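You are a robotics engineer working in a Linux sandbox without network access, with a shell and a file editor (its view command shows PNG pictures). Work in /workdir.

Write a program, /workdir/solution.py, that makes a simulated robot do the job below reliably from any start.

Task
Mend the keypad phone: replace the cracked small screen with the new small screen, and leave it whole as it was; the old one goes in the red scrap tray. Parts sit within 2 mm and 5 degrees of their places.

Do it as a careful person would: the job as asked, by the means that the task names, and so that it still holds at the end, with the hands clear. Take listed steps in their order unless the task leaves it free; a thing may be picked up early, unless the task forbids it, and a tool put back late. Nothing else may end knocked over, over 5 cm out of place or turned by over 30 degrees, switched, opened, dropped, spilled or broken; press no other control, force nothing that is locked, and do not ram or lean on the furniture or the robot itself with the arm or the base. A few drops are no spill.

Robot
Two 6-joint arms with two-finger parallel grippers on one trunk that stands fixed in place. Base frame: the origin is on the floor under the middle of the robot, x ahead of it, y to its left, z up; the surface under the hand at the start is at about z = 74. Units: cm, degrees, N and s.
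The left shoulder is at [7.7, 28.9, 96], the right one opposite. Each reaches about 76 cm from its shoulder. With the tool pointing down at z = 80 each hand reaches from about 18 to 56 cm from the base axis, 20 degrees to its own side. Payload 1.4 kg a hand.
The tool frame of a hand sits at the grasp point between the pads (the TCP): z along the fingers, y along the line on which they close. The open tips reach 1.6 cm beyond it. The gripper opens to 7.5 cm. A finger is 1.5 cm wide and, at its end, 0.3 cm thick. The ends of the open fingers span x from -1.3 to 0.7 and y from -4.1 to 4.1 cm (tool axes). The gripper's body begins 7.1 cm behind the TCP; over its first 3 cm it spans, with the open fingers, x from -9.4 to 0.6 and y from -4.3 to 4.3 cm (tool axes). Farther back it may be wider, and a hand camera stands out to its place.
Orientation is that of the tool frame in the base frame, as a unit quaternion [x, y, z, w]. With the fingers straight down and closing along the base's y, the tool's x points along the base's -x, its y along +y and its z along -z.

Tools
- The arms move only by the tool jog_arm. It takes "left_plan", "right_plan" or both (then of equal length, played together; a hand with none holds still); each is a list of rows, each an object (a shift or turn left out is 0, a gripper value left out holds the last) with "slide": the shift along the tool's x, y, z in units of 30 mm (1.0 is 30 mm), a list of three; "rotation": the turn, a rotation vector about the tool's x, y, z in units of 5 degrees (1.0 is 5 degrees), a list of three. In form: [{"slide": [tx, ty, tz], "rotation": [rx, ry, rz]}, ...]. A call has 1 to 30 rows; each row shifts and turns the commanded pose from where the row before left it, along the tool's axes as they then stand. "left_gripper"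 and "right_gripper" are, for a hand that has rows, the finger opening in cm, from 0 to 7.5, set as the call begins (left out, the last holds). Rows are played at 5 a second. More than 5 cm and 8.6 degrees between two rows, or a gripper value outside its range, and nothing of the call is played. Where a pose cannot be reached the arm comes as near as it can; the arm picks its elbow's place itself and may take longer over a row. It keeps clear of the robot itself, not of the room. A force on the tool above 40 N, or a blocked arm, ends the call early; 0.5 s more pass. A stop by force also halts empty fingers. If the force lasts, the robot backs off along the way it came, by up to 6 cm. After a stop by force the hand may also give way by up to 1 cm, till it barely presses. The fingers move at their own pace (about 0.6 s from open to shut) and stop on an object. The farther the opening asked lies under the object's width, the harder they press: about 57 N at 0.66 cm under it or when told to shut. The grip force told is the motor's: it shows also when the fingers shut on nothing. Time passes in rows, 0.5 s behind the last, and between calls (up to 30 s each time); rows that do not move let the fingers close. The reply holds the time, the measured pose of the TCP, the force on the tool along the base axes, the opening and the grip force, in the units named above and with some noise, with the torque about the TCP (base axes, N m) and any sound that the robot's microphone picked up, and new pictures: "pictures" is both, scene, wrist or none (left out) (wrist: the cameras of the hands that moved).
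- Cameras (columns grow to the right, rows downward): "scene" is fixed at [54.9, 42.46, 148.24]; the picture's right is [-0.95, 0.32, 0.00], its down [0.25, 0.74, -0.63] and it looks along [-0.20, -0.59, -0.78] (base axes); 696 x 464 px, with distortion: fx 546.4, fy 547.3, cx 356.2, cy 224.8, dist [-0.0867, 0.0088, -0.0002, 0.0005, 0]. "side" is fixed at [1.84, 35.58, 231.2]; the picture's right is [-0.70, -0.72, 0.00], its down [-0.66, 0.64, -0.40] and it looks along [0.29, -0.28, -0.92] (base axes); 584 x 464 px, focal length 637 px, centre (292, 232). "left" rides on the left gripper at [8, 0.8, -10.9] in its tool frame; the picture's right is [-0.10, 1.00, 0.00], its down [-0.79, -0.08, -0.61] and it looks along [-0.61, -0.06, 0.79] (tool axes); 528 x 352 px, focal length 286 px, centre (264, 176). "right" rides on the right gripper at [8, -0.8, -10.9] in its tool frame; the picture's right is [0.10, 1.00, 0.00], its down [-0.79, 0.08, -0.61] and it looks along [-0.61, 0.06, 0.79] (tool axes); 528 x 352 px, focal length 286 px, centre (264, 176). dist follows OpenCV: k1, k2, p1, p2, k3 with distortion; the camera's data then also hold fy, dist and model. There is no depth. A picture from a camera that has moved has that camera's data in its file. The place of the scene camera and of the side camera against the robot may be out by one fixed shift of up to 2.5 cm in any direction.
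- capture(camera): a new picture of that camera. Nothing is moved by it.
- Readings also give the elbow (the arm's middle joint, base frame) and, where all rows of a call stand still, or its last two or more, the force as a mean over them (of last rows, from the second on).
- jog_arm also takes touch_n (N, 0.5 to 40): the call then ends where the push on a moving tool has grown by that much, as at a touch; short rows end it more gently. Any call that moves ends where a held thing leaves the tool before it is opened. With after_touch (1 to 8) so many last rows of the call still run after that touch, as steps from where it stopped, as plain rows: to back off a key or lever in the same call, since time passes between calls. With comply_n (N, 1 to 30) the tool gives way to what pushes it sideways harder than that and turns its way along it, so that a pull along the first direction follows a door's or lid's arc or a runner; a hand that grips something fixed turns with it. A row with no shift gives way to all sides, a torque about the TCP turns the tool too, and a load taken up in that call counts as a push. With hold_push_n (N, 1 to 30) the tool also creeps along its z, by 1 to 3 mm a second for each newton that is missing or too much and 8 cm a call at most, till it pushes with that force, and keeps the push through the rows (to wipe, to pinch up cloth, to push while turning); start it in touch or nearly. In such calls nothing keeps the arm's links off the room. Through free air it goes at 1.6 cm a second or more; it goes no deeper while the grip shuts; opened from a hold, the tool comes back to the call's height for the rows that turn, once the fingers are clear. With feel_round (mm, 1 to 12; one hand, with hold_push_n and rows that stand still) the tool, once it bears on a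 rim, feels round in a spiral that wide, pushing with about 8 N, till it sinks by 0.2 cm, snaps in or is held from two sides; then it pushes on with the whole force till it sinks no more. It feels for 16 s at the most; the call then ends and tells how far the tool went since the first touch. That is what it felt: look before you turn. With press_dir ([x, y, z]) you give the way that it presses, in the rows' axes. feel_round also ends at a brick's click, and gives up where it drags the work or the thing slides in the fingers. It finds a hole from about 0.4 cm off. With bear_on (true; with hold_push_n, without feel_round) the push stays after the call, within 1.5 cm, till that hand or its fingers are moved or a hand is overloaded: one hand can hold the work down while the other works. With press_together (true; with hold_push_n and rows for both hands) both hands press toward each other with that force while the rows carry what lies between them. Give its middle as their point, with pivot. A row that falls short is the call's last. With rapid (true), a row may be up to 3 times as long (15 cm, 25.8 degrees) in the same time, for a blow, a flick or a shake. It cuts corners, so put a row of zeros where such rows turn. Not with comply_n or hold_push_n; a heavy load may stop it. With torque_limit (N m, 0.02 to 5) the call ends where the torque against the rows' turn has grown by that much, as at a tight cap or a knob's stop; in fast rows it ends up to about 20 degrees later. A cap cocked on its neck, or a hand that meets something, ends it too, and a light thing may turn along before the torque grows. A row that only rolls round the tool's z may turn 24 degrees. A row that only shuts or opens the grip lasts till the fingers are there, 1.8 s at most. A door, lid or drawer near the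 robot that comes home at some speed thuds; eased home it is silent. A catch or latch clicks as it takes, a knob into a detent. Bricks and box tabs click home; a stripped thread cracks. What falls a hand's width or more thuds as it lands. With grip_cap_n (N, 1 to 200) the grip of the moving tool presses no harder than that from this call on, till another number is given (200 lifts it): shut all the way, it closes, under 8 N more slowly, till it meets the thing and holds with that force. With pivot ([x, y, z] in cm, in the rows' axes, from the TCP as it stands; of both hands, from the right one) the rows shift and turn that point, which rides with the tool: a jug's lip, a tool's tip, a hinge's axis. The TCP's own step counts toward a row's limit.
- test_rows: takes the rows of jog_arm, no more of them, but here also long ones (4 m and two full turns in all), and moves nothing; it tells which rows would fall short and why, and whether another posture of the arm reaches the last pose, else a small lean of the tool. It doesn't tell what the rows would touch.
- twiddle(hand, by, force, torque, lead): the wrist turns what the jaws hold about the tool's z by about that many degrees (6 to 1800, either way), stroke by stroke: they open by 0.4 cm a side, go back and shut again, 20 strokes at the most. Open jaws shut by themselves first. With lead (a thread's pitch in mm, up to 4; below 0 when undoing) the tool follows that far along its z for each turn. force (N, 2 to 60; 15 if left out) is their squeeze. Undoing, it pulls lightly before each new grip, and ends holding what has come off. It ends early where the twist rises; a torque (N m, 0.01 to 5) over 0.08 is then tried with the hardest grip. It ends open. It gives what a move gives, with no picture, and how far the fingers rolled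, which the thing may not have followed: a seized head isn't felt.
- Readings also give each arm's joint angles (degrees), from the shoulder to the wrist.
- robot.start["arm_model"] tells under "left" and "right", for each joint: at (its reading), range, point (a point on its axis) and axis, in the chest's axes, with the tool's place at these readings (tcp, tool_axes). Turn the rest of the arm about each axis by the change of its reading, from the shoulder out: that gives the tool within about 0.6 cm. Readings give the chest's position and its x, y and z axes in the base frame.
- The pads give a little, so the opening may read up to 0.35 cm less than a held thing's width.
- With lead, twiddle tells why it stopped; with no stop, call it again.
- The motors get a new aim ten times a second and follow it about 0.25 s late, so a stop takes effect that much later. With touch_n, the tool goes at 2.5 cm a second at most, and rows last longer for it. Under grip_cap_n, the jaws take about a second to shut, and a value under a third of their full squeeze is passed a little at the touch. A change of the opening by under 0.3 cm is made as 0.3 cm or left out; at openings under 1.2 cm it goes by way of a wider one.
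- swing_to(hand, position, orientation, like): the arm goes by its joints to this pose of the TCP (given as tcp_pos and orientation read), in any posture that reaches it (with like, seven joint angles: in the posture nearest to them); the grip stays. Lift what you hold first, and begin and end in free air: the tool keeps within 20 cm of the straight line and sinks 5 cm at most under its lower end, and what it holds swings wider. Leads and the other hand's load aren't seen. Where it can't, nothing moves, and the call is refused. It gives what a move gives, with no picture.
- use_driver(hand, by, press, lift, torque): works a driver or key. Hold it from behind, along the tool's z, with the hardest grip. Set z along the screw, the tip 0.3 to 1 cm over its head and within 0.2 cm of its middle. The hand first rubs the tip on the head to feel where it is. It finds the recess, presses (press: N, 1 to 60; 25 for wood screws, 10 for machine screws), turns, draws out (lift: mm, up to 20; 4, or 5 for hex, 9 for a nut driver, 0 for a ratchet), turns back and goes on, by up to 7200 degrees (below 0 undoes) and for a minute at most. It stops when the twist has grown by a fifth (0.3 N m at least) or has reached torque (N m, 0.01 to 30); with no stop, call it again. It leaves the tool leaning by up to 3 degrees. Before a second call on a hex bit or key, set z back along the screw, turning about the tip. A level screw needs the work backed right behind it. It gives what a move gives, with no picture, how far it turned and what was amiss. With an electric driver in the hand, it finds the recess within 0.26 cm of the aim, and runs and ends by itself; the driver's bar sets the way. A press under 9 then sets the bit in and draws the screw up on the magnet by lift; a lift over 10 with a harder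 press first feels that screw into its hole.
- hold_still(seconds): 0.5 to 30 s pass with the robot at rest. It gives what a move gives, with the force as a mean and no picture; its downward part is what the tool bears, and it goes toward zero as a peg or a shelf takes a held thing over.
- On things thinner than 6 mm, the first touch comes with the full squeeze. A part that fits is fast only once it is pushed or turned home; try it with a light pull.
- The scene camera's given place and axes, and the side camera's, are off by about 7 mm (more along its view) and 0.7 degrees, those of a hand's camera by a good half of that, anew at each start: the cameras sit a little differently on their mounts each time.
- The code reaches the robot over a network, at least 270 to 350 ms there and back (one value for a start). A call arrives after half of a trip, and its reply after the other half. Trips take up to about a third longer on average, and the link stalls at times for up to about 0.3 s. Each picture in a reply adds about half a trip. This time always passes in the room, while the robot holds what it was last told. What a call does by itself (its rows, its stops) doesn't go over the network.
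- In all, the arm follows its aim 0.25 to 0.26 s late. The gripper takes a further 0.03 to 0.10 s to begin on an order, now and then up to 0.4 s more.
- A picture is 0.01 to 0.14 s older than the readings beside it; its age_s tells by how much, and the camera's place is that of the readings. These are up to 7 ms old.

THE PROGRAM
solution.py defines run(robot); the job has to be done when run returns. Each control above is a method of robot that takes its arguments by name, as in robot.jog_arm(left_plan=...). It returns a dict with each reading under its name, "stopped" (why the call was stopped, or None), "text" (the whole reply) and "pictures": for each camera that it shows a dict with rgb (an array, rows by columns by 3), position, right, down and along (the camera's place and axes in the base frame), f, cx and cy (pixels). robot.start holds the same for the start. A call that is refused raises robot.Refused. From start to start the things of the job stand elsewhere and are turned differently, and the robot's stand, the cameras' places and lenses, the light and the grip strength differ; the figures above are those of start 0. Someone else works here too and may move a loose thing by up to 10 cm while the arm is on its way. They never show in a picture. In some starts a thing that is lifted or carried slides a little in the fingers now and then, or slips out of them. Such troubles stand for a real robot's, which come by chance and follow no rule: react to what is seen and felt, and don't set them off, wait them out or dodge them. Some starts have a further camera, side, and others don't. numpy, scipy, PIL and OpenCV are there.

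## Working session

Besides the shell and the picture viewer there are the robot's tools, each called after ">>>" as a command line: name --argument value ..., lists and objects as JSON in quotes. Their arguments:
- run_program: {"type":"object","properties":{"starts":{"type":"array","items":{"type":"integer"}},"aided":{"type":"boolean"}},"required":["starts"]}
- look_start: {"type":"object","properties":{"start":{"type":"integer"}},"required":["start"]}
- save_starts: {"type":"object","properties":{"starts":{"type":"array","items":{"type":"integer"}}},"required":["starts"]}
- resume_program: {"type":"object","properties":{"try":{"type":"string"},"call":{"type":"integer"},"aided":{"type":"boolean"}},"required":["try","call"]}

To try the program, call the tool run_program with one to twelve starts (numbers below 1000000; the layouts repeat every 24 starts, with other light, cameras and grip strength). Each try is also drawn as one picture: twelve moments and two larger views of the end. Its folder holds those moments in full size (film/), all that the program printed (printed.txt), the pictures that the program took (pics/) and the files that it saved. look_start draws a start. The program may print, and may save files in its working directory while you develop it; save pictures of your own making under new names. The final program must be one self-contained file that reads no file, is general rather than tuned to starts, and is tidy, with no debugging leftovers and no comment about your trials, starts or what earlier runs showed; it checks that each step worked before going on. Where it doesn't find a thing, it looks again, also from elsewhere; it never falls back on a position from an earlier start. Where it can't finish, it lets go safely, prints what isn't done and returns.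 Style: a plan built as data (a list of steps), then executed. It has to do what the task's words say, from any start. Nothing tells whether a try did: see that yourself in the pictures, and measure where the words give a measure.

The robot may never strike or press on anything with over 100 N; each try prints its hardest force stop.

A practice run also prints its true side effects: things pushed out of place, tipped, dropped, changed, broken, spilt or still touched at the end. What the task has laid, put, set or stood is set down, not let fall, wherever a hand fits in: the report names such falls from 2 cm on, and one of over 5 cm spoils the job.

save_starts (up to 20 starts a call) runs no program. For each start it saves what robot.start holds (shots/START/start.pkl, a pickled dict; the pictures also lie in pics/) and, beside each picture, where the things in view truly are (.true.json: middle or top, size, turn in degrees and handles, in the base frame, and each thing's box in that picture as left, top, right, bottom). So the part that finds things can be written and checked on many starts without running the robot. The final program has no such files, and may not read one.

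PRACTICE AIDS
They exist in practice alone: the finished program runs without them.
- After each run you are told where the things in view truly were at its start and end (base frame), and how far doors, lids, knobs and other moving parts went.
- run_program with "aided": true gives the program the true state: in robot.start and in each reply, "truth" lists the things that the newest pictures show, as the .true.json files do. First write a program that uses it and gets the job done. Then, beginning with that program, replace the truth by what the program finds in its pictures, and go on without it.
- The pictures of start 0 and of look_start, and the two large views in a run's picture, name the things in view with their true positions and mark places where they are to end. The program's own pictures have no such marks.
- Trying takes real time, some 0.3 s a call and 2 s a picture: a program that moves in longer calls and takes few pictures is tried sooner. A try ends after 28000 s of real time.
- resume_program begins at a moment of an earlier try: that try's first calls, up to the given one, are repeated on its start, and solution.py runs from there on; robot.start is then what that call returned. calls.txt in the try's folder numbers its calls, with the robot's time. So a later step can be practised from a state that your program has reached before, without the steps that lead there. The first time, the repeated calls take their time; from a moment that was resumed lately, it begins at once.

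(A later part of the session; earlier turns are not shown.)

```bash
cd /workdir && ls && cat src/e_job.py
```

```text
__pycache__
dev
final.py
lay.py
mk.sh
pics
runs
shots
solution.py
src
start0


# ---------------------------------------------------------------- the job

GOOD_FIT, SURE_FIT = 0.55, 0.85  # shares of a model's edges that are met in a picture
# How far a thing may be from where it is expected.
JUST_SEEN = spread(0.03, 0.03, 0.01, 0.03, 0.03, 0.1)
NEAR_SEAT = spread(0.2, 0.2, 0.2, 2, 2, 2)
LEFT_THERE = spread(1, 1, 0.03, 0.05, 0.05, 3)
ANYWHERE = spread(2, 2, 1, 8, 8, 8)
HELD_FAST = spread(0.06, 0.04, 0.06, 0.2, 0.6, 0.2)
HAS_SLID = spread(0.5, 0.1, 0.5, 3, 8, 3)
# Searches round an expected pose: how many pixels aside, with which turns, and at which scales.
YAWS, SCALES = (-8, -4, 0, 4, 8), (0.88, 0.94, 1, 1.06, 1.12)
SMALL_SCAN = 8, [(0, 0, 0)], [1]
WIDE_SCAN = 36, [(0, 0, yaw) for yaw in YAWS], SCALES
TILT_SCAN = 36, [(*lean, yaw) for lean in ((0, 0), (-15, 0), (15, 0), (0, -12), (0, 12)) for yaw in YAWS], SCALES
CLEAR_RANGE = 32  # from farther off, one part is too easily taken for another
FREE_HEIGHT = TABLE + 7
AT_EASE = 50  # degrees of elbow bend
TRIES = 8


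class Thing:
    """Something on the bench; `levels` are the heights over the bench at which it is sought."""

    def __init__(self, name, model, levels=(0,)):
        self.name, self.model, self.levels = name, model, levels
        self.place, self.seen_by, self.twin, self.lost = None, None, None, False

    def covers(self, points, margin=0.0):
        return (np.abs(apply(inv(self.place), points)[..., :2]) < self.model.extent() + margin).all(-1)

    def may_lie_at(self, points):
        """A thing is not sought where its look-alike is known to lie."""
        if self.twin is None or self.twin.place is None:
            return True
        return norm(points[..., :2] - self.twin.place[:2, 3], axis=-1) > 4.5

    def missing(self):
        """Mark the thing as one to look for, and return the trouble to raise."""
        self.lost = True
        return Trouble(f"the {self.name} is not where it was")


class Part(Thing):
    """A part of the phone. `seat` is its pose in the clamp: from `entry` over it the part begins to slide in, and
    `clearance` over it it is free to move across. `grip` is the pose of the fingertips on it, give or take
    `leeway` in height. While a hand is its `holder`, `held` is its pose in that hand's tip frame."""

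    def __init__(self, name, model, seat, entry, clearance, grip, leeway, width, squeeze, seated=True):
        super().__init__(name, model, levels=(0, 1.2, 2.5, 3.5))
        self.seat, self.entry, self.clearance = seat, entry, clearance
        self.grip, self.leeway, self.width, self.squeeze = grip, leeway, width, squeeze
        self.seated, self.holder, self.held = seated, None, None


SCREEN = dict(seat=flat(2.6, 0, 2.5), entry=0.15, clearance=1.0,
              grip=flat(-0.4, 0, 0.24), leeway=0.13, width=3.1, squeeze=35)
CARRIER = dict(seat=up(2.5), entry=0.25, clearance=1.3,
               grip=flat(-0.8, 0, 0.37), leeway=0.06, width=4.0, squeeze=FULL_SQUEEZE)
COVER = dict(seat=up(2.45), entry=0.4, clearance=1.8,
             grip=flat(-0.4, 0, 0.4), leeway=0.2, width=4.7, squeeze=45)


class Job:
    def __init__(self, robot):
        self.hands = [Hand(robot, side) for side in ("left", "right")]
        self.worker, self.active = self.hands[0], list(self.hands)
        self.bare = np.zeros(BENCH.shape[:2], bool)
        self.clamp, self.tray = Thing("phone", clamp_model()), Thing("scrap tray", tray_model())
        self.parts = {
            "old": Part("cracked screen", screen_model(CRACKED_GLASS), **SCREEN),
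            "new": Part("new screen", screen_model(GOOD_GLASS), **SCREEN, seated=False),
            "carrier": Part("carrier", carrier_model(), **CARRIER),
            "cover": Part("cover", cover_model(), **COVER),
        }
        old, new = self.parts["old"], self.parts["new"]
        old.twin, new.twin = new, old
        new.model.rows = old.model.rows  # what is learnt of one screen's edges holds for both
        self.things = self.clamp, self.tray, *self.parts.values()

    def hands_from(self, first):
        return sorted(self.hands, key=lambda hand: hand is not first)

    # ---- seeing

    def update_places(self):
        for part in self.parts.values():
            if part.holder:
                part.place = part.holder.tip() @ part.held
            elif part.seated and self.clamp.place is not None:
                part.place = self.clamp.place @ part.seat

    def seat_error(self, part):
        return to_vector(inv(self.clamp.place @ part.seat) @ part.place)

    def fits(self, hand, view, thing, doubt, scan=SMALL_SCAN, unsure=None):
        """Fit a thing in the picture near its known place; tells whether it is there.
        The phone is fitted with the parts that sit in it, but for one whose seating is unsure."""
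        self.update_places()
        model = Model().add(thing.model, (0, 0, 0))
        for part in self.parts.values():
            if part.seated and thing is self.clamp:
                model.add(part.model, part.seat[:3, 3], edges=part is not unsure)
        held = [(part.model, inv(hand.camera()) @ part.place) for part in self.parts.values() if part.holder]
        place, share = hand.sight(view, model, thing.place, doubt, held, scan)
        if share > GOOD_FIT:
            self.update_places()
            thing.place, thing.seen_by = place, hand
        return share > GOOD_FIT

    def see(self, hand, view, thing, *args, **options):
        if not self.fits(hand, view, thing, *args, **options):
            raise thing.missing()

    def see_held(self, hand, part):
        """Measure how the part sits in the fingers, where it may have slid. Returns the picture,
        or None if the part cannot be made out in it."""
        if hand.width < part.width - 1:
            raise Trouble(f"the {part.name} has left the fingers")
        view = hand.look()
        expected = inv(hand.mount) @ TIP @ part.held
        fits = [view.refine(part.model, expected, expected, HELD_FAST, reaches=(4, 3, 2, 2))]
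        if fits[0][2] < 0.7:
            guesses = (view.scan(part.model, expected @ pose(R=turn("y", pitch)), 24) for pitch in (0, -6, 6, -14, 14))
            fits += [view.refine(part.model, guess, expected, HAS_SLID) for guess in guesses]
        T, _, share = max(fits, key=lambda fit: fit[2] + 0.2 * (fit is fits[0] and fit[2] > GOOD_FIT))
        if share < GOOD_FIT:
            return None
        part.held = inv(TIP) @ hand.mount @ T
        return view

    def spot_in(self, hand, view, thing):
        """Search the whole picture for a thing by its colours; returns a rough place or None."""
        allowed = thing.may_lie_at(BENCH)
        hits = (view.search(hand.camera(), thing.model, TABLE + level, allowed) for level in thing.levels)
        place, score = max(hits, key=lambda hit: hit[1])
        return place if score > 0.3 else None

    def identify(self, hand, view, thing):
        """Confirm a thing by its edges where its colours show, and measure how it lies."""
        before, thing.place = thing.place, self.spot_in(hand, view, thing)
        loose = isinstance(thing, Part)
        doubt, scan = (ANYWHERE, TILT_SCAN) if loose else (4 * LEFT_THERE, WIDE_SCAN)
        near = thing.place is not None and (not loose or norm((thing.place - hand.camera())[:3, 3]) < CLEAR_RANGE)
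        found = near and self.fits(hand, view, thing, doubt, scan) and thing.may_lie_at(thing.place[:3, 3])
        if found and loose and tilt_of(thing.place) < 3:
            thing.place = levelled(thing.place, thing.place[2, 3])
            found = self.fits(hand, view, thing, LEFT_THERE + spread(0, 0, 0.5, 0, 0, 0))
        if not found:
            thing.place = before
        return found

    def find(self, thing, first):
        """Look for a thing: near where it was, then all over the bench, and with either hand."""
        for hand in self.hands_from(first):
            stations = [] if thing.place is None else [(levelled(thing.place, TABLE), height) for height in (12, 18)]
            stations += [(flat(x, hand.sign * y, TABLE), 19) for x, y in ((50, 12), (50, 30), (37, 4), (39, 22))]
            for target, height in stations:
                view = self.look_at(hand, target, height)
                rough = view and self.spot_in(hand, view, thing)
                view = rough is not None and self.look_at(hand, rough, 3 + 1.1 * thing.model.extent()[0])
                if view and self.identify(hand, view, thing):
                    thing.lost = False
                    return
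        raise Trouble(f"the {thing.name} is not to be seen")

    def locate(self, hand, thing):
        """Each arm's readings err in their own way, so a hand has to have seen for itself what it works on."""
        if thing.seen_by is not hand:
            self.find(thing, hand)

    def look_at(self, hand, target, height, opening=OPEN):
        """A picture from this height over the target, or from as near there as the arm gets."""
        viewpoint = hand.viewpoint(target, max(height, FREE_HEIGHT - target[2, 3]))
        if viewpoint is None:
            return None
        self.take_turn(hand)
        with suppress(Trouble):
            hand.travel(viewpoint, FREE_HEIGHT, grip=opening)
        return hand.look()

    def map_bench(self, hand, near):
        """Note where the mat is bare around this point."""
        if view := self.look_at(hand, flat(*near, TABLE), 17, opening=1.5):
            like = view.from_above(hand.camera(), MAT, TABLE, np.nan)
            self.bare = np.where(np.isnan(like), self.bare, like > 0.25)

    def free_spot(self, part, hands, near):
        """The place on the bare mat, closest to `near`, at which these hands can work on the part."""
        bare = self.bare.copy()
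        for thing in self.things:
            if thing is not part and thing.place is not None:
                bare &= ~thing.covers(BENCH + (0, 0, TABLE), 0.5)
        size = 2 * ((part.model.extent() + (1.0, 2.0)) / CELL).astype(int) + 1
        spots = BENCH[cv2.blur(np.float32(bare), tuple(size[::-1]), borderType=cv2.BORDER_CONSTANT) > 0.99][::7]
        for x, y, _ in spots[np.argsort(norm(spots[:, :2] - near, axis=1))][:300]:
            tips = [flat(x + ahead, y, TABLE) @ part.grip for ahead in (-1, 1)]
            if all(hand.ease(*tips) > AT_EASE + 10 for hand in hands):
                return flat(x, y, TABLE)
        raise Trouble(f"there is no free place for the {part.name}")

    # ---- handling

    def take_turn(self, hand):
        """Move the other hand out of the way."""
        for other in self.active:
            if other is not hand:
                other.travel(flat(28, other.sign * 28, TABLE + 20), FREE_HEIGHT)
        self.active = [hand]

    def see_part(self, hand, part, *args, **options):
        """Measure a part that is about to be taken; a seated one is measured by way of the phone."""
        view = hand.look()
        self.see(hand, view, self.clamp if part.seated else part, *args, **options)
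        self.update_places()
        return view

    def reach_round(self, hand, part, grip):
        """Bring the open fingers down on both sides of the part. Returns the last picture."""
        for count in range(8):
            hand.go(up(0.4) @ part.place @ grip, part.place @ grip, step=0.4)
            view = self.see_part(hand, part, JUST_SEEN, unsure=part)
            miss = (inv(part.place @ grip) @ hand.tip())[:3, 3]
            if (np.abs(miss) < (0.4, 0.25, part.leeway)).all():
                return view
            if count % 2 and miss[2] > (0.3 if count == 1 else part.leeway):
                # A finger stands on a neighbour: ease that away, and come down with a narrower opening.
                if not part.seated:
                    hand.grip(min(part.width + 2.6, OPEN))
                hand.go(up(1.5) @ part.place @ grip, step=0.6)
                hand.go(up(1.2) @ part.place @ grip, grip=part.width + 0.6)
                self.see_part(hand, part, JUST_SEEN)
        raise Trouble(f"the fingers do not get round the {part.name}")

    def pick(self, hand, part, grip):
        """Close the fingers on the part's sides, just over the phone's rim if it sits in it, and lift it."""
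        self.locate(hand, self.clamp if part.seated else part)
        self.update_places()
        self.take_turn(hand)
        opening = part.width + 1.1
        hand.travel(up(3.5) @ part.place @ grip, FREE_HEIGHT, grip=opening)
        self.see_part(hand, part, LEFT_THERE + NEAR_SEAT * (tilt_of(part.place) > 2), WIDE_SCAN)
        hand.go(up(1.2) @ part.place @ grip, step=0.6)
        self.see_part(hand, part, JUST_SEEN)
        for _ in range(5):
            view = self.reach_round(hand, part, grip)
            if part.seated and hand is self.worker:
                view.learn(part.model, inv(hand.camera()) @ part.place)
            hand.grip(0, grip_cap_n=part.squeeze)
            if abs(hand.width - part.width) < 0.15:
                break
            grip = up(0.04 if hand.width > part.width else -0.04) @ grip
            hand.grip(opening)
        else:
            raise Trouble(f"the fingers get no hold of the {part.name}")
        part.holder, part.held, part.seated = hand, inv(hand.tip()) @ part.place, False
        hand.go(up(part.clearance) @ hand.tip(), step=0.4)
        self.see_held(hand, part)

    def carry(self, hand, part, goal):
        """Take the held part across, just high enough to clear the phone, to a pose."""
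        tip = goal @ inv(part.held)
        hand.travel(tip, TABLE + part.seat[2, 3] + part.clearance + (tip - goal)[2, 3])
        return self.see_held(hand, part)

    def let_go(self, hand, part, gap):
        part.place, part.holder = hand.tip() @ part.held, None
        hand.grip(part.width + gap)
        hand.go(up(1.0) @ hand.tip(), up(3.5) @ hand.tip(), step=0.8)

    def set_down(self, hand, part, spot):
        """Lower the held part till it touches, let go, and see where it has come to lie."""
        if not hand.ease(spot @ inv(part.held), up(3) @ spot @ inv(part.held)):
            part.held = inv(part.grip)
        self.carry(hand, part, up(1.5) @ spot)
        for touch in 4, 6, 9:  # the joints' friction may be mistaken for a light touch
            hand.go(up(-0.9) @ spot @ inv(part.held), step=0.2, pressing=True, touch_n=touch)
            self.see_held(hand, part)
            self.update_places()
            if part.place[2, 3] < spot[2, 3] + 0.5:
                break
        else:
            self.bare &= ~part.covers(BENCH + (0, 0, TABLE))
            raise Trouble(f"something is in the way of the {part.name}")
        hand.go(up(0.15) @ hand.tip())
        self.let_go(hand, part, 1.0)
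        part.place = levelled(part.place, spot[2, 3])
        self.see(hand, hand.look(), part, LEFT_THERE + spread(0, 0, 0.1, 0, 0, 0), WIDE_SCAN)

    def fetch(self, hand, part):
        """Get a part into this hand. If it lies out of easy reach, it is first moved to the middle
        of the bench, with the other hand or with a steeper or flatter grip."""

        def ease(way):
            helper, grip = way
            return min(helper.ease(part.place @ grip, up(3.5) @ part.place @ grip), AT_EASE)

        self.update_places()
        grips = [part.grip @ pose(R=turn("y", lean)) for lean in (0, 20, -15)]
        ways = [(helper, grip) for grip in grips for helper in self.hands_from(hand)]
        helper, grip = (self.worker, part.grip) if part.seated else max(ways, key=ease)
        if helper is not hand or not np.allclose(grip, part.grip):
            near = (36, 0) if helper is not hand else (36, hand.sign * 12)
            self.map_bench(helper, near)
            spot = self.free_spot(part, [hand, helper], near)
            self.pick(helper, part, grip)
            self.set_down(helper, part, spot)
        self.pick(hand, part, part.grip)

    def insert(self, hand, part):
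        """Line the held part up over its seat, press it in, and try again a little aside if it catches on a rim."""

        def measure(view, *args):
            if view is None:
                raise Trouble(f"the {part.name} has turned in the fingers")
            self.see(hand, view, self.clamp, *args)
            return self.seat_error(part)

        def move(*offsets, **options):
            hand.go(*(self.clamp.place @ part.seat @ offset @ inv(part.held) for offset in offsets), **options)
            return measure(self.see_held(hand, part), JUST_SEEN)

        beside = flat(-1, 5.5 * hand.sign, part.clearance)
        measure(self.carry(hand, part, self.clamp.place @ part.seat @ beside), LEFT_THERE, WIDE_SCAN)
        move(up(part.clearance), step=0.8)
        for count, aside in enumerate((0, 0, -0.08, 0.08, 0, -0.14, 0.14, 0)):
            inside = part.entry * (0.5 + 0.05 * count)
            for _ in range(6):
                miss = move(flat(aside, 0, part.entry + 0.25), step=0.3)
                if norm(miss[:2] - (aside, 0)) < 0.07 and abs(miss[5]) < 0.7:
                    break
            miss = move(flat(aside, 0, -0.25), step=0.12, pressing=True)
            if miss[2] >= inside and norm(miss[:2]) < 0.12:
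                miss = move(flat(aside, 0, -0.55), step=0.12, pressing=True)
            if miss[2] < inside:
                return
        raise Trouble(f"the {part.name} does not go into its seat")

    def check_seat(self, hand, part, height):
        """See that the part sits in its place, no more than `height` too high."""
        view = hand.look()
        self.see(hand, view, self.clamp, JUST_SEEN, unsure=part)
        self.update_places()
        part.seated = False
        self.see(hand, view, part, NEAR_SEAT)
        miss = self.seat_error(part)
        part.seated = bool(norm(miss[:2]) < 0.15 and miss[2] < part.entry * 0.6 and norm(miss[3:]) < 2.5)
        if not part.seated or miss[2] > height:
            raise Trouble(f"the {part.name} does not sit right")

    def regroup(self):
        """After a trouble: empty the hands, and look for what has been lost sight of."""
        self.update_places()
        for part in self.parts.values():
            if hand := part.holder:
                hand.play([STILL] * 4)
                if hand.width < part.width - 1:
                    part.holder, part.lost = None, True
                else:
                    self.set_down(hand, part, self.free_spot(part, [hand], (36, hand.sign * 8)))
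        for thing in self.things:
            if thing.lost:
                self.find(thing, self.active[0])

    def retire(self):
        """Put down what is still held, and take both hands clear."""
        for part in self.parts.values():
            if hand := part.holder:
                hand.play(hand.rows_to(up(-4) @ hand.tip(), 0.2) if hand.ease(up(-4) @ hand.tip()) else [], touch_n=4)
                hand.grip(part.width + 1.2)
        with suppress(Trouble):
            self.take_turn(None)

    # ---- the steps of the plan; each does what is still to be done of it

    def survey(self):
        """Find the things, and give the work on the phone to the hand that reaches it better."""
        ease = {}
        for hand, thing in zip(self.hands, (self.parts["new"], self.tray)):
            self.find(self.clamp, hand)
            ease[hand] = hand.ease(self.clamp.place @ self.parts["new"].seat)
            self.find(thing, hand)
        self.worker = max(ease, key=ease.get)

    def put_aside(self, name):
        """Take a part off the phone and lay it on the mat."""
        part, near = self.parts[name], (36, self.worker.sign * 14)
        if part.seated or self.clamp.covers(part.place[:3, 3], 3.0):
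            self.locate(self.worker, self.clamp)
            self.map_bench(self.worker, near)
            spot = self.free_spot(part, [self.worker], near)
            self.fetch(self.worker, part)
            self.set_down(self.worker, part, spot)

    def scrap(self, name):
        """Lay a part in the scrap tray."""
        part, tray = self.parts[name], self.tray

        def over_tray(hand, height):
            return flat(*tray.place[:2, 3], TABLE + height, np.clip(hand.bearing(tray.place), -45, 45))

        if part.seated or not tray.covers(part.place[:3, 3], -3.0):
            hand = max(self.hands_from(self.worker), key=lambda hand: min(hand.ease(over_tray(hand, 3.5)), AT_EASE))
            self.locate(hand, tray)
            self.fetch(hand, part)
            view = self.carry(hand, part, over_tray(hand, 3.5)) or hand.look()
            if not (self.fits(hand, view, tray, LEFT_THERE, WIDE_SCAN) or self.identify(hand, view, tray)):
                raise tray.missing()
            self.set_down(hand, part, over_tray(hand, 0.4))
        if not tray.covers(part.place[:3, 3], -3.0):
            raise Trouble(f"the {part.name} is not in the {tray.name}")

    def recheck_scrap(self, name):
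        """Look at the tray afresh, and put the part back in it if it has been moved out."""
        for thing in self.tray, self.parts[name]:
            self.find(thing, self.tray.seen_by)
        self.scrap(name)

    def fit(self, name):
        """Put a part in its seat in the phone."""
        part, hand = self.parts[name], self.worker
        if not part.seated:
            self.locate(hand, self.clamp)
            self.fetch(hand, part)
            self.insert(hand, part)
            self.let_go(hand, part, 0.5)
            part.seated = True
            self.check_seat(hand, part, part.entry)

    def snap_shut(self, name):
        """Press the part home with shut fingers, on the bridge between its windows, and see that it is flush."""
        part, hand = self.parts[name], self.worker
        self.fit(name)
        bridge = part.seat @ flat(0.15, 0, 1.1)
        self.take_turn(hand)
        hand.travel(up(2.5) @ self.clamp.place @ bridge, FREE_HEIGHT, grip=0)
        hand.grip(0)
        self.see(hand, hand.look(), self.clamp, LEFT_THERE, WIDE_SCAN, unsure=part)
        for lift in 0.8, 0.3:
            hand.go(up(lift) @ self.clamp.place @ bridge, step=0.4)
            self.see(hand, hand.look(), self.clamp, JUST_SEEN, unsure=part)
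        for push in 18, 22, 26, 30:
            hand.play([STILL] * 5, hold_push_n=push, press_dir=list(hand.tool()[:3, :3].T @ (0, 0, -1.0)))
            if "snap" in hand.reply["text"]:
                break
        for lift in 2.5, 2.0:
            hand.go(up(lift) @ self.clamp.place @ bridge, step=0.6)
        hand.grip(OPEN)
        self.check_seat(hand, part, 0.06)


PLAN = [
    ("find the phone, the scrap tray and the new screen", Job.survey),
    ("take the cover off", Job.put_aside, "cover"),
    ("take the carrier off with the keypad on it", Job.put_aside, "carrier"),
    ("put the cracked screen in the scrap tray", Job.scrap, "old"),
    ("fit the new screen", Job.fit, "new"),
    ("put the carrier and the keypad back", Job.fit, "carrier"),
    ("put the cover back", Job.fit, "cover"),
    ("press the cover home", Job.snap_shut, "cover"),
    ("see that the cracked screen is still in the scrap tray", Job.recheck_scrap, "old"),
]


def attempt(job, title, step, *arguments):
    """Do one step of the plan, regrouping after each trouble; tells whether it got done."""
    for _ in range(TRIES):
        try:
            job.regroup()
            step(job, *arguments)
            return True
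        except Trouble as trouble:
            print(f"{title}: {trouble}")
    return False


def run(robot):
    job, steps = Job(robot), list(PLAN)
    while steps and attempt(job, *steps[0]):
        steps.pop(0)
    job.retire()
    print("Not done: " + "; ".join(title for title, *_ in steps) if steps else "The phone is mended.")
```

```bash
cd /workdir && cat src/c_hand.py && cat dev/ed.py && cat mk.sh
```

```text
# ---------------------------------------------------------------- one arm with its camera

# The corners of one finger's outline and of the palm behind it, in the tool's frame with the gripper shut.
FINGER = [(0.513, 1.359, -2.6), (0.513, 0.739, -1.124), (0.513, 0.261, 1.543),
          (0.513, -0.012, 1.543), (-0.779, -0.015, 1.543), (-3.767, 0.107, -2.0)]
PALM = [(-3.0, 0.1, -7.0), (0.5, 4.5, -7.0), (0.5, 3.2, -5.2)]
PITCH = 23.0
# The "tip" frame lies between the fingertips' lowest corners. It is level, with x ahead, when the
# tool leans outward by PITCH, which is what lets the arms reach the phone with a bent elbow.
TIP = pose((FINGER[3][0], 0, FINGER[3][2]), (turn("y", -PITCH) @ np.diag([-1.0, 1.0, -1.0])).T)
CAMERA_BACK = np.array([12.0, 0, -11.0])  # in the tool's frame
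BODY_CORNER = 17.0, 86.0  # x and z of the robot's own front, which the camera has to clear
OPEN, FULL_SQUEEZE = 7.5, 200
STILL = {"slide": [0, 0, 0]}


def jaw(corners, side, width):
    """These corners on one of the two jaws, at this opening."""
    return (np.array(corners) + [0, width / 2, 0]) * [1, side, 1]


def fingers_model(width):
    model = Model(pitch=0.1)
    for side in (-1, 1):
        corners = jaw(FINGER, side, width)
        outwards = (0, side, 0), (0, side, 0), (1, 0, 0), (0, -side, 0), (0, -side, 0)
        for a, b, outward, spare in zip(corners, corners[1:], outwards, (0.08, 0.1, 0.4, 0.18, 0.05)):
            model.line(a + spare * (b - a), b - spare * (b - a), outward, DARK)
    return model


class Trouble(Exception):
    """An action did not have the result that it should have had."""


class Hand:
    """Moves a hand by true poses. Its readings are corrected by a Kalman filter over six joint
    errors and a shift of the base, which learns from the things that the hand's camera sees."""

    def __init__(self, robot, side):
        self.robot, self.side, self.chain = robot, side, Chain(robot.start, side)
        self.sign = 1 if side == "left" else -1
        self.q = self.chain.home
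        self.errors, self.doubt = np.zeros(9), spread(2, 2, 3, 3, 1.2, 1.2, 2.5, 2.5, 0.3)
        self.note(robot.start)
        self.command = self.read
        self.calibrate(View(robot.start["pictures"][side]))

    def calibrate(self, view):
        """Find where the camera truly sits, from the fingers in its picture."""
        model, stated = fingers_model(self.width), inv(view.stated) @ self.read
        T = stated.copy()
        T[:3, 3] = view.scan(model, stated, 22, scales=(0.94, 0.97, 1, 1.03, 1.06))[:3, 3]
        doubt = spread(0.5, 0.5, 0.5, 0.15, 0.15, 0.15)
        T = view.refine(model, T, stated, doubt, reaches=(10, 8, 6, 4, 3, 2, 2))[0]
        self.mount, self.stated_tool = inv(T), stated

    def note(self, reply):
        """Take over a reply's readings. The joints' errors grow less certain as they move."""
        side = self.side
        self.reply, self.width = reply, reply[side + "_width"]
        self.read = pose(reply[side + "_tcp_pos"], Rotation.from_quat(reply[side + "_orientation"]).as_matrix())
        q = self.chain.inverse(self.read, self.q)
        if q is not None:
            travel = np.abs(q - self.q)
            slack = np.minimum(travel, [0.12, 0.04, 0.04, 0.04, 0.06, 0.06]) + 0.01 * travel + 0.01
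            self.doubt, self.q = self.doubt + spread(*slack, 0, 0, 0), q

    def tool(self):
        return pose(self.errors[6:]) @ self.chain.forward(self.q + self.errors[:6])[0]

    def tip(self):
        return self.tool() @ TIP

    def camera(self):
        return self.tool() @ self.mount

    def joints_for(self, tip):
        """The joint readings at which the tip has this pose; None if the arm cannot take it with ease."""
        tool = pose(-self.errors[6:]) @ tip @ inv(TIP)
        q = self.chain.inverse(tool, self.q + self.errors[:6])
        if q is None or (apply(tool, CAMERA_BACK)[::2] < BODY_CORNER).all():
            return None
        q, (low, high) = q - self.errors[:6], self.chain.limits.T
        return q if 20 < q[2] < 165 and ((low + 2 < q) & (q < high - 2)).all() else None

    def ease(self, *tips):
        """The least elbow bend over these poses; 0 if one is out of reach."""
        return min(0 if q is None else q[2] for q in map(self.joints_for, tips))

    def bearing(self, place):
        """The direction of a place from the shoulder."""
        x, y = place[:2, 3] - self.errors[6:8] - self.chain.points[0, :2]
        return np.degrees(np.arctan2(y, x))

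    def viewpoint(self, place, height):
        """A pose from which this place shows above the fingers in the picture; None if there is none."""
        above = flat(*place[:3, 3], np.clip(self.bearing(place), -50, 50)) @ up(height)
        poses = (above @ flat(4.1 - 0.9 * height - back, 0, 0) for back in (0, 3, 6, 9, -3, -6))
        return next((T for T in poses if self.ease(T) > 40), None)

    def rows_to(self, tip, step):
        """Rows from the commanded pose to this one. They start and end gently, or the soft arm would swing."""
        goal = self.chain.forward(self.joints_for(tip))[0]
        shift, swing = goal[:3, 3] - self.command[:3, 3], to_vector(inv(self.command) @ goal)[3:]
        count = int(np.ceil(max(norm(shift) / step, norm(swing) / 5, 1e-6)))
        marks, rows = (1 - np.cos(np.linspace(0, np.pi, count + 1))) / 2, []
        for done, share in zip(marks, np.diff(marks)):
            axes = self.command[:3, :3] @ Rotation.from_rotvec(swing * done, degrees=True).as_matrix()
            rows.append({"slide": list(axes.T @ shift * share / 3), "rotation": list(swing * share / 5)})
        self.command = goal
        return rows

    def play(self, rows, grip=None, **options):
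        """Play rows; tells why they ended early, if they did."""
        if grip is not None:
            options[self.side + "_gripper"] = float(grip)
        for first in range(0, len(rows), 30):
            try:
                self.note(self.robot.jog_arm(**{self.side + "_plan": rows[first:first + 30]}, **options))
                ended = self.reply["stopped"] or "out of reach" in self.reply["text"] and "out of reach"
            except self.robot.Refused as refusal:
                ended = str(refusal)
            if ended or "hold_push_n" in options:
                self.command = self.read
            if ended:
                return ended
        return None

    def go(self, *tips, step=2.0, pressing=False, **options):
        """Move the tip through these poses, by about `step` a row. In free air, the arm's
        falling short of its command is learnt and made up for in the next move."""
        if not self.ease(*tips):
            raise Trouble(f"the {self.side} hand cannot reach there")
        ended = self.play([row for tip in tips for row in self.rows_to(tip, step)], **options)
        short = to_vector(inv(self.command) @ self.read)
        if not pressing:
            self.command = self.command @ to_pose(short * (0.4 if norm(short[:3]) < 0.5 else 1.0))
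        if ended and not ("touch_n" in options and "as was asked" in ended):
            raise Trouble(f"the {self.side} hand was stopped: {ended}")

    def travel(self, tip, height, **options):
        """Go to a pose with the tip no lower than `height` while it moves across."""
        self.go(*(up(height - T[2, 3]) @ T for T in (self.tip(), tip) if T[2, 3] < height), tip, **options)

    def grip(self, width, **options):
        self.play([STILL] * (7 if width == 0 else 3), grip=width, **options)

    def look(self):
        """A picture taken with the arm at rest, and with the gripper masked out."""
        for _ in range(4):
            view = View(self.robot.capture(camera=self.side)["pictures"][self.side])
            if norm((view.stated @ self.stated_tool - self.read)[:3, 3]) < 0.15:
                break
            self.play([STILL] * 3)
        for side in (-1, 1):
            corners = apply(inv(self.mount), jaw(FINGER + PALM, side, self.width))
            cv2.fillPoly(view.masked, [view.pixels(corners).round().astype(np.int32)], 1)
        view.masked[int(view.pixels(apply(inv(self.mount), np.array([0.5, 0, -5.5])))[1]):] = 1
        view.masked = cv2.dilate(view.masked, np.ones((7, 7), np.uint8))
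        return view

    def sight(self, view, model, place, doubt, others, scan):
        """Fit a thing that is believed to lie at `place`. Returns its new place and the share of
        its edges that were met; a good fit also corrects the readings."""
        J = np.c_[self.chain.forward(self.q + self.errors[:6], place[:3, 3] - self.errors[6:])[1], np.eye(6, 3)]
        effect = -np.vstack([place[:3, :3].T @ J[:3], place[:3, :3].T @ J[3:]])
        total = effect @ self.doubt @ effect.T + doubt
        expected = inv(self.camera()) @ place
        T, left, share = view.refine(model, expected, expected, total, others)
        if share < SURE_FIT:
            searched = view.refine(model, view.scan(model, expected, *scan, others=others), expected, total, others)
            if searched[2] > share + 0.1 * (share > GOOD_FIT):
                T, left, share = searched
        if share > GOOD_FIT:
            gain = self.doubt @ effect.T @ inv(total)
            self.errors = self.errors + gain @ to_vector(inv(expected) @ T)
            self.doubt = self.doubt - gain @ (total - left) @ gain.T
        return self.camera() @ T, share


V,H,M,J='src/b_vision.py','src/c_hand.py','src/d_models.py','src/e_job.py'
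def sub(path, a, b):
    s=open(path).read()
    assert s.count(a)==1, (path, a, s.count(a))
    open(path,'w').write(s.replace(a,b))
def between(path,a,b,new):
    s=open(path).read();i=s.index(a);j=s.index(b,i)
    open(path,'w').write(s[:i]+new+s[j:])
#!/bin/sh
cd /workdir
cat src/a_geom.py src/b_vision.py src/c_hand.py src/d_models.py src/e_job.py > final.py
cat final.py "$@" > solution.py
python -m py_compile solution.py
```

```bash
cd /workdir && cat src/a_geom.py src/b_vision.py
```

```text
"""Replace the cracked screen of a keypad phone; PLAN, at the end, lists the steps.

Each thing is found by its colours in a hand camera's picture, and measured by fitting an outline model to its edges.
The arms' readings are too rough for this work, so every grip and every insertion is lined up by sight.
"""

from contextlib import suppress

import cv2
import numpy as np
from numpy.linalg import inv, norm
from scipy.ndimage import gaussian_filter1d
from scipy.spatial.transform import Rotation

# ---------------------------------------------------------------- geometry (cm, degrees)


def turn(axis, degrees):
    return Rotation.from_euler(axis, degrees, degrees=True).as_matrix()


def pose(p=(0, 0, 0), R=np.eye(3)):
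    T = np.eye(4)
    T[:3, :3], T[:3, 3] = R, p
    return T


def flat(x, y, z, yaw=0.0):
    """A level pose."""
    return pose((x, y, z), turn("z", yaw))


def up(height):
    return pose((0, 0, height))


def yaw_of(T):
    return np.degrees(np.arctan2(T[1, 0], T[0, 0]))


def tilt_of(T):
    return np.degrees(np.arccos(min(T[2, 2], 1.0)))


def levelled(T, z):
    return flat(T[0, 3], T[1, 3], z, yaw_of(T))


def apply(T, points):
    return points @ T[:3, :3].T + T[:3, 3]


def to_pose(v):
    """The pose of a shift and a rotation vector."""
    return pose(v[:3], Rotation.from_rotvec(v[3:], degrees=True).as_matrix())


def to_vector(T):
    return np.r_[T[:3, 3], Rotation.from_matrix(T[:3, :3]).as_rotvec(degrees=True)]


def spread(*sigmas):
    return np.diag(np.square(sigmas))


class Chain:
    """Forward and inverse kinematics of one arm, from the robot's own arm model."""

    def __init__(self, start, side):
        model = start["arm_model"][side]
        used = norm(model["axis"], axis=1) > 0.5
        chest = pose(start["chest position"], Rotation.from_matrix(np.transpose(start["chest axes"])).as_matrix())
        axes = np.array(model["axis"])[used] @ chest[:3, :3].T
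        self.axes = axes / norm(axes, axis=1, keepdims=True)
        self.points = apply(chest, np.array(model["point"])[used])
        self.home, self.limits = np.array(model["at"])[used], np.array(model["range"])[used]
        self.tool = chest @ pose(model["tcp"], Rotation.from_matrix(np.transpose(model["tool_axes"])).as_matrix())

    def forward(self, q, about=None):
        """The tool pose, and the joints' effect on the point `about` (the TCP if left out)."""
        T, axes, points = np.eye(4), [], []
        turns = Rotation.from_rotvec(self.axes * (q - self.home)[:, None], degrees=True).as_matrix()
        for axis, point, R in zip(self.axes, self.points, turns):
            axes.append(T[:3, :3] @ axis)
            points.append(apply(T, point))
            T = T @ pose(point - R @ point, R)
        T = T @ self.tool
        arms = (T[:3, 3] if about is None else about) - np.array(points)
        return T, np.vstack([np.radians(np.cross(axes, arms)).T, np.transpose(axes)])

    def inverse(self, goal, q):
        """Joint angles for a tool pose, found from q on; None if there are none."""
        for _ in range(50):
            T, J = self.forward(q)
            error = np.r_[goal[:3, 3] - T[:3, 3], to_vector(goal @ inv(T))[3:]]
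            if np.abs(error).max() < 1e-3:
                return q
            step = np.linalg.solve(J.T @ J + 1e-5 * np.eye(6), J.T @ error)
            q = q + step * min(1.0, 15 / np.abs(step).max())
            q[2] = max(q[2], 16.0)
        return None


# ---------------------------------------------------------------- fitting outline models to pictures

TABLE = 74.0
CELL = 0.25
BENCH = np.stack(np.meshgrid(np.arange(20, 66, CELL), np.arange(-48, 48, CELL), [0.0], indexing="ij"), -1)[:, :, 0]
MAT = np.array([115.0, 145.0, 125.0])
LIGHT = np.array([1.0, 1.0, 1.0]) / 3
BLUE = np.array([-0.5, -0.5, 1.0])
YELLOW = np.array([0.5, 0.3, -0.8])
GREEN = np.array([-0.6, 1.0, -0.4])
RED = np.array([1.0, -0.5, -0.5])
DARK = -LIGHT
MARK, TOP, FOOT, GROOVE = range(4)


def likeness(rgb, colour):
    """How like this colour the pixels are (0 to 1), with leeway for light and shade."""
    r, g, b = np.moveaxis(np.log((rgb + 20) / np.float32(np.add(colour, 20))), -1, 0)
    leeway = 0.07 + 0.15 * np.ptp(np.log(np.add(colour, 20)))
    return np.exp(-0.5 * (((r - g) ** 2 + (b - g) ** 2) / leeway ** 2 + ((r + g + b) / 1.4) ** 2))


def column(index):
    return property(lambda model: model.rows[:, index])


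class Model:
    """A thing as coloured patches, boxes that hide what lies behind, and edges across which a colour cue drops."""

    # One row for each edge point: its place, directions and cue; its edge's kind, bevel, blur bias, box and number.
    at, along, outward, cue = (column(slice(first, first + 3)) for first in (0, 3, 6, 9))
    kind, bevel, bias, owner, edge = map(column, range(12, 17))

    def __init__(self, pitch=0.2):
        self.pitch, self.patches, self.boxes, self.rows = pitch, [], np.zeros((0, 2, 3)), np.zeros((0, 17))

    def patch(self, colour, z, *rects, absent=False):
        self.patches.append((colour, absent, z, rects))
        return self

    def line(self, a, b, outward, cue, kind=MARK, bevel=0.0):
        a, b = np.array(a, float), np.array(b, float)
        count = max(2, round(norm(b - a) / self.pitch))
        shared = np.r_[(b - a) / norm(b - a), outward, cue, kind, bevel, 0, len(self.boxes) - 1, len(self.rows)]
        self.rows = np.vstack([self.rows, [np.r_[a + (b - a) * (k + 0.5) / count, shared] for k in range(count)]])
        return self

    def add(self, other, at, edges=True):
        """Set another model at a point of this one; without its edges it only hides."""
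        if edges:
            self.rows = np.vstack([self.rows, other.rows + np.r_[at, np.zeros(12), len(self.boxes), len(self.rows)]])
            for colour, absent, z, rects in other.patches:
                self.patch(colour, z + at[2], *np.add(rects, np.reshape(at[:2], (2, 1))), absent=absent)
        self.boxes = np.vstack([self.boxes, other.boxes + at])
        return self

    def rect(self, xs, ys, z, cue, sides="nfrl", corner=0.15, kind=MARK, bevel=0.0):
        """The near, far, right and left edges of a level rectangle."""
        (x0, x1), (y0, y1), b, c = xs, ys, bevel, corner
        ends = {"n": ((x0 + b, y0 + c), (x0 + b, y1 - c), (-1, 0, 0)),
                "f": ((x1 - b, y0 + c), (x1 - b, y1 - c), (1, 0, 0)),
                "r": ((x0 + c, y0 + b), (x1 - c, y0 + b), (0, -1, 0)),
                "l": ((x0 + c, y1 - b), (x1 - c, y1 - b), (0, 1, 0))}
        for side in sides:
            start, end, outward = ends[side]
            self.line((*start, z - b), (*end, z - b), outward, cue, kind, b)
        return self

    def box(self, xs, ys, zs, cue=None, top="nfrl", foot="nfrl", corner=0.15, bevel=0.0):
        """A box; with a cue, its top and foot edges count wherever they form its outline."""
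        self.boxes = np.vstack([self.boxes, [np.transpose([xs, ys, zs])]])
        if cue is not None:
            self.rect(xs, ys, zs[1], cue, top, corner, TOP, bevel).rect(xs, ys, zs[0], cue, foot, corner, FOOT)
        return self

    def hole(self, xs, ys, zs, cue, top="nfrl", foot="nfrl", corner=0.15):
        """A recess or window; the cue is that of what shows through it."""
        first = len(self.rows)
        self.rect(xs, ys, zs[1], cue, top, corner, TOP).rect(xs, ys, zs[0], cue, foot, corner, FOOT)
        self.rows[first:, 6:12] *= -1
        return self

    def extent(self):
        """Half the length and half the width."""
        return np.abs(self.boxes[..., :2]).max((0, 1))

    def outline(self, eye):
        """Edge points as seen from the eye, their outward normals, and which of them form an edge."""
        normal = np.cross(self.along, self.at - eye)
        normal *= (np.sign((normal * self.outward).sum(1)) / norm(normal, axis=1))[:, None]
        facing = ((eye - self.at) * self.outward).sum(1) > 0
        return self.at + normal * self.bevel[:, None], normal, self.kind != np.where(facing, TOP, FOOT)

    def hides(self, eye, points, owner=None):
        rays = points - eye + 1e-9
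        spans = (self.boxes[None] - eye) / rays[:, None, None, :]
        enter, leave = spans.min(2).max(2), spans.max(2).min(2)
        hit = (enter < leave) & (leave > 0) & (enter < 1 - 0.12 / norm(rays, axis=1, keepdims=True))
        if owner is not None:
            hit &= owner[:, None] != np.arange(len(self.boxes))
        return hit.any(1)


class View:
    """One picture, colour-balanced on the bench mat. Poses here are in the camera's frame."""

    def __init__(self, picture):
        rgb = picture["rgb"].astype(np.float32)
        r, g, b = np.moveaxis(rgb, 2, 0)
        mat = (g > 1.05 * r) & (g > 1.03 * b) & (g > 50)
        self.rgb = rgb * (MAT / np.median(rgb[mat], axis=0)).astype(np.float32) if mat.mean() > 0.02 else rgb
        self.soft = cv2.GaussianBlur(self.rgb, (0, 0), 0.6)
        self.f, self.centre = picture["f"], np.array([picture["cx"], picture["cy"]]) - 0.5
        axes = np.transpose([picture["right"], picture["down"], picture["along"]])
        self.stated = pose(picture["position"], Rotation.from_matrix(axes).as_matrix())
        self.masked = np.zeros(rgb.shape[:2], np.uint8)

    def pixels(self, points):
        return points[..., :2] / points[..., 2:] * self.f + self.centre

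    def from_above(self, camera, colour, z, unseen, absent=False):
        """How like (or unlike) this colour each cell of the bench looks, taken to lie at height z."""
        like = np.where(self.masked, unseen, np.abs(absent - likeness(self.soft, colour))).astype(np.float32)
        seen = apply(inv(camera), BENCH + (0, 0, z))
        px = np.where(seen[..., 2:] > 3, self.pixels(seen), -9).astype(np.float32)
        return cv2.remap(like, px, None, cv2.INTER_LINEAR, borderValue=unseen)

    def search(self, camera, model, z, allowed=True):
        """The level pose at height z where the model's patches match best, and how well (0 to 1)."""
        maps = []
        for colour, absent, height, rects in model.patches:
            like = self.from_above(camera, colour, z + height, 0.1, absent) * allowed
            thin = np.ptp(rects, axis=2).min() < 0.58
            maps.append(cv2.dilate(like, np.ones((3, 3))) if thin else like)
        half = int(norm(model.extent()) / CELL) + 6
        cells = np.moveaxis(np.mgrid[-half:half + 1, -half:half + 1], 0, -1) * CELL
        best = None, 0.0
        for yaw in range(-90, 90, 6):
            x, y = np.moveaxis(cells @ turn("z", yaw)[:2, :2], -1, 0)
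            score = 1.0
            for like, (*_, rects) in zip(maps, model.patches):
                inside = np.any([(x0 <= x) & (x <= x1) & (y0 <= y) & (y <= y1) for (x0, x1), (y0, y1) in rects], 0)
                score = score * np.maximum(cv2.filter2D(like, -1, inside / inside.sum()), 0.01) ** (1 / len(maps))
            if score.max() > best[1]:
                best = flat(*BENCH[np.unravel_index(score.argmax(), score.shape)][:2], z, yaw), score.max()
        return best

    def edges(self, model, T, others=()):
        """The model's edge points in plain sight: indices, places, pixels and pixel normals."""
        eye = inv(T)[:3, 3]
        points, normal, used = model.outline(eye)
        seen = apply(T, points)
        px = self.pixels(seen)
        in_picture = (seen[:, 2] > 3) & (px > 4).all(1) & (px < np.array(self.masked.shape[::-1]) - 5).all(1)
        i = np.flatnonzero(used & in_picture)
        free = self.masked[tuple(px[i, ::-1].round().astype(int).T)] == 0
        for aside in (-2.5, 2.5):
            near = points[i] + normal[i] * aside * seen[i, 2:] / self.f
            free &= ~model.hides(eye, near, model.owner[i])
            for other, To in others:
                free &= ~other.hides(inv(To)[:3, 3], apply(inv(To) @ T, near))
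        i = i[free]
        along = self.pixels(apply(T, points[i] + 0.01 * model.along[i])) - px[i]
        across = np.c_[-along[:, 1], along[:, 0]] / norm(along, axis=1, keepdims=True)
        across *= np.sign(((self.pixels(apply(T, points[i] + 0.01 * normal[i])) - px[i]) * across).sum(1))[:, None]
        return i, points[i], px[i], across

    def offsets(self, model, i, px, across, reach):
        """How far along each normal the picture has its edge, and whether it has one."""
        steps = np.arange(-reach - 3, reach + 3.01, 0.5)
        grid = px[:, None] + steps[None, :, None] * across[:, None]
        along = np.c_[across[:, 1], -across[:, 0]][:, None]
        colours = sum(cv2.remap(self.rgb, (grid + k * along).astype(np.float32), None, cv2.INTER_LINEAR,
                                borderMode=cv2.BORDER_REPLICATE) for k in (-1, 0, 1)) / 3
        profile = np.einsum("nmc,nc->nm", colours, model.cue[i])
        drop = np.where((model.kind[i] == GROOVE)[:, None], -4 * gaussian_filter1d(profile, 1.8, axis=1, order=2),
                        -2 * gaussian_filter1d(profile, 1.4, axis=1, order=1))
        a, b, c, steps = drop[:, 5:-7], drop[:, 6:-6], drop[:, 7:-5], steps[6:-6]
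        merit = np.where((b >= a) & (b > c) & (b > 1.5), b, 0) * np.exp(-(steps / reach) ** 2)
        best = np.arange(len(i)), merit.argmax(1)
        a, b, c = a[best], b[best], c[best]
        return steps[best[1]] + 0.25 * (a - c) / np.minimum(a - 2 * b + c, -1e-6) - model.bias[i], merit[best] > 0

    def learn(self, model, T):
        """From a thing at a known pose, learn how far this camera's blur shifts each of its edges."""
        i, _, px, across = self.edges(model, T)
        offset, found = self.offsets(model, i, px, across, 2)
        for edge in np.unique(model.edge[i]):
            its = model.edge[i] == edge
            if found[its].sum() >= max(3, 0.7 * its.sum()):
                model.bias[model.edge == edge] += np.median(offset[its & found])

    def slopes(self, T, points, across):
        """Pixel motion along the normals for a small move of the model in its own axes."""
        seen = apply(T, points)
        shift = np.c_[across, -(across * seen[:, :2]).sum(1) / seen[:, 2]] * (self.f / seen[:, 2:]) @ T[:3, :3]
        return np.c_[shift, np.radians(np.cross(points, shift))]

    def refine(self, model, T, expected, doubt, others=(), reaches=(6, 4, 3, 2, 2)):
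        """Pull the model from T onto the picture's edges: pose, its covariance, share of edges met."""
        prior = inv(doubt)
        for reach in reaches:
            i, points, px, across = self.edges(model, T, others)
            if len(i) < 12:
                return expected, doubt, 0.0
            offset, found = self.offsets(model, i, px, across, reach)
            goal = (px * across).sum(1) + offset
            for k in range(5):
                miss = goal - (self.pixels(apply(T, points)) * across).sum(1)
                J = self.slopes(T, points, across)
                weighted = J.T * (found / (1 + (miss / max(0.7, 0.8 * reach * 0.7 ** k)) ** 2) ** 2)
                H = weighted @ J + prior
                T = T @ to_pose(np.linalg.solve(H, weighted @ miss - prior @ to_vector(inv(expected) @ T)))
        met, lengthwise = found & (np.abs(miss) < 0.8), np.abs(model.along[i, 0]) > 0.5
        return T, inv(H), min(met[group].mean() for group in (lengthwise, ~lengthwise) if group.sum() >= 6)

    def scan(self, model, T, shift, turns=((0, 0, 0),), scales=(1,), others=()):
        """The pose near T whose edges lie best on the picture's, by sliding them over it."""
        smooth = cv2.GaussianBlur(self.rgb, (0, 0), 1.8)
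        slope = np.dstack([cv2.Sobel(smooth, -1, 1, 0), cv2.Sobel(smooth, -1, 0, 1)]) / 8
        slope = np.pad(slope * (self.masked == 0)[..., None], ((shift, shift), (shift, shift), (0, 0)))
        best, result = 0.0, T
        for angles in turns:
            for scale in scales:
                guess = T @ pose(R=turn("xyz", angles))
                guess[:3, 3] *= scale
                i, _, px, across = self.edges(model, guess, others)
                some = np.flatnonzero(model.kind[i] != GROOVE)[::2]
                if len(some) < 8:
                    continue
                score = 0.0
                for (x, y), normal, cue in zip(px[some].round().astype(int), across[some], model.cue[i[some]]):
                    window = slope[y:y + 2 * shift + 1:2, x:x + 2 * shift + 1:2]
                    score += np.clip(-window @ np.outer(normal, cue).ravel() / 4, -0.3, 1) / len(some)
                if score.max() > best:
                    y, x = np.unravel_index(score.argmax(), score.shape)
                    ray = np.r_[(px.mean(0) - self.centre) / self.f, 1]
                    swing = Rotation.align_vectors([ray + np.r_[2 * x - shift, 2 * y - shift, 0] / self.f], [ray])[0]
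                    best, result = score.max(), pose(R=swing.as_matrix()) @ guess
        return result
```

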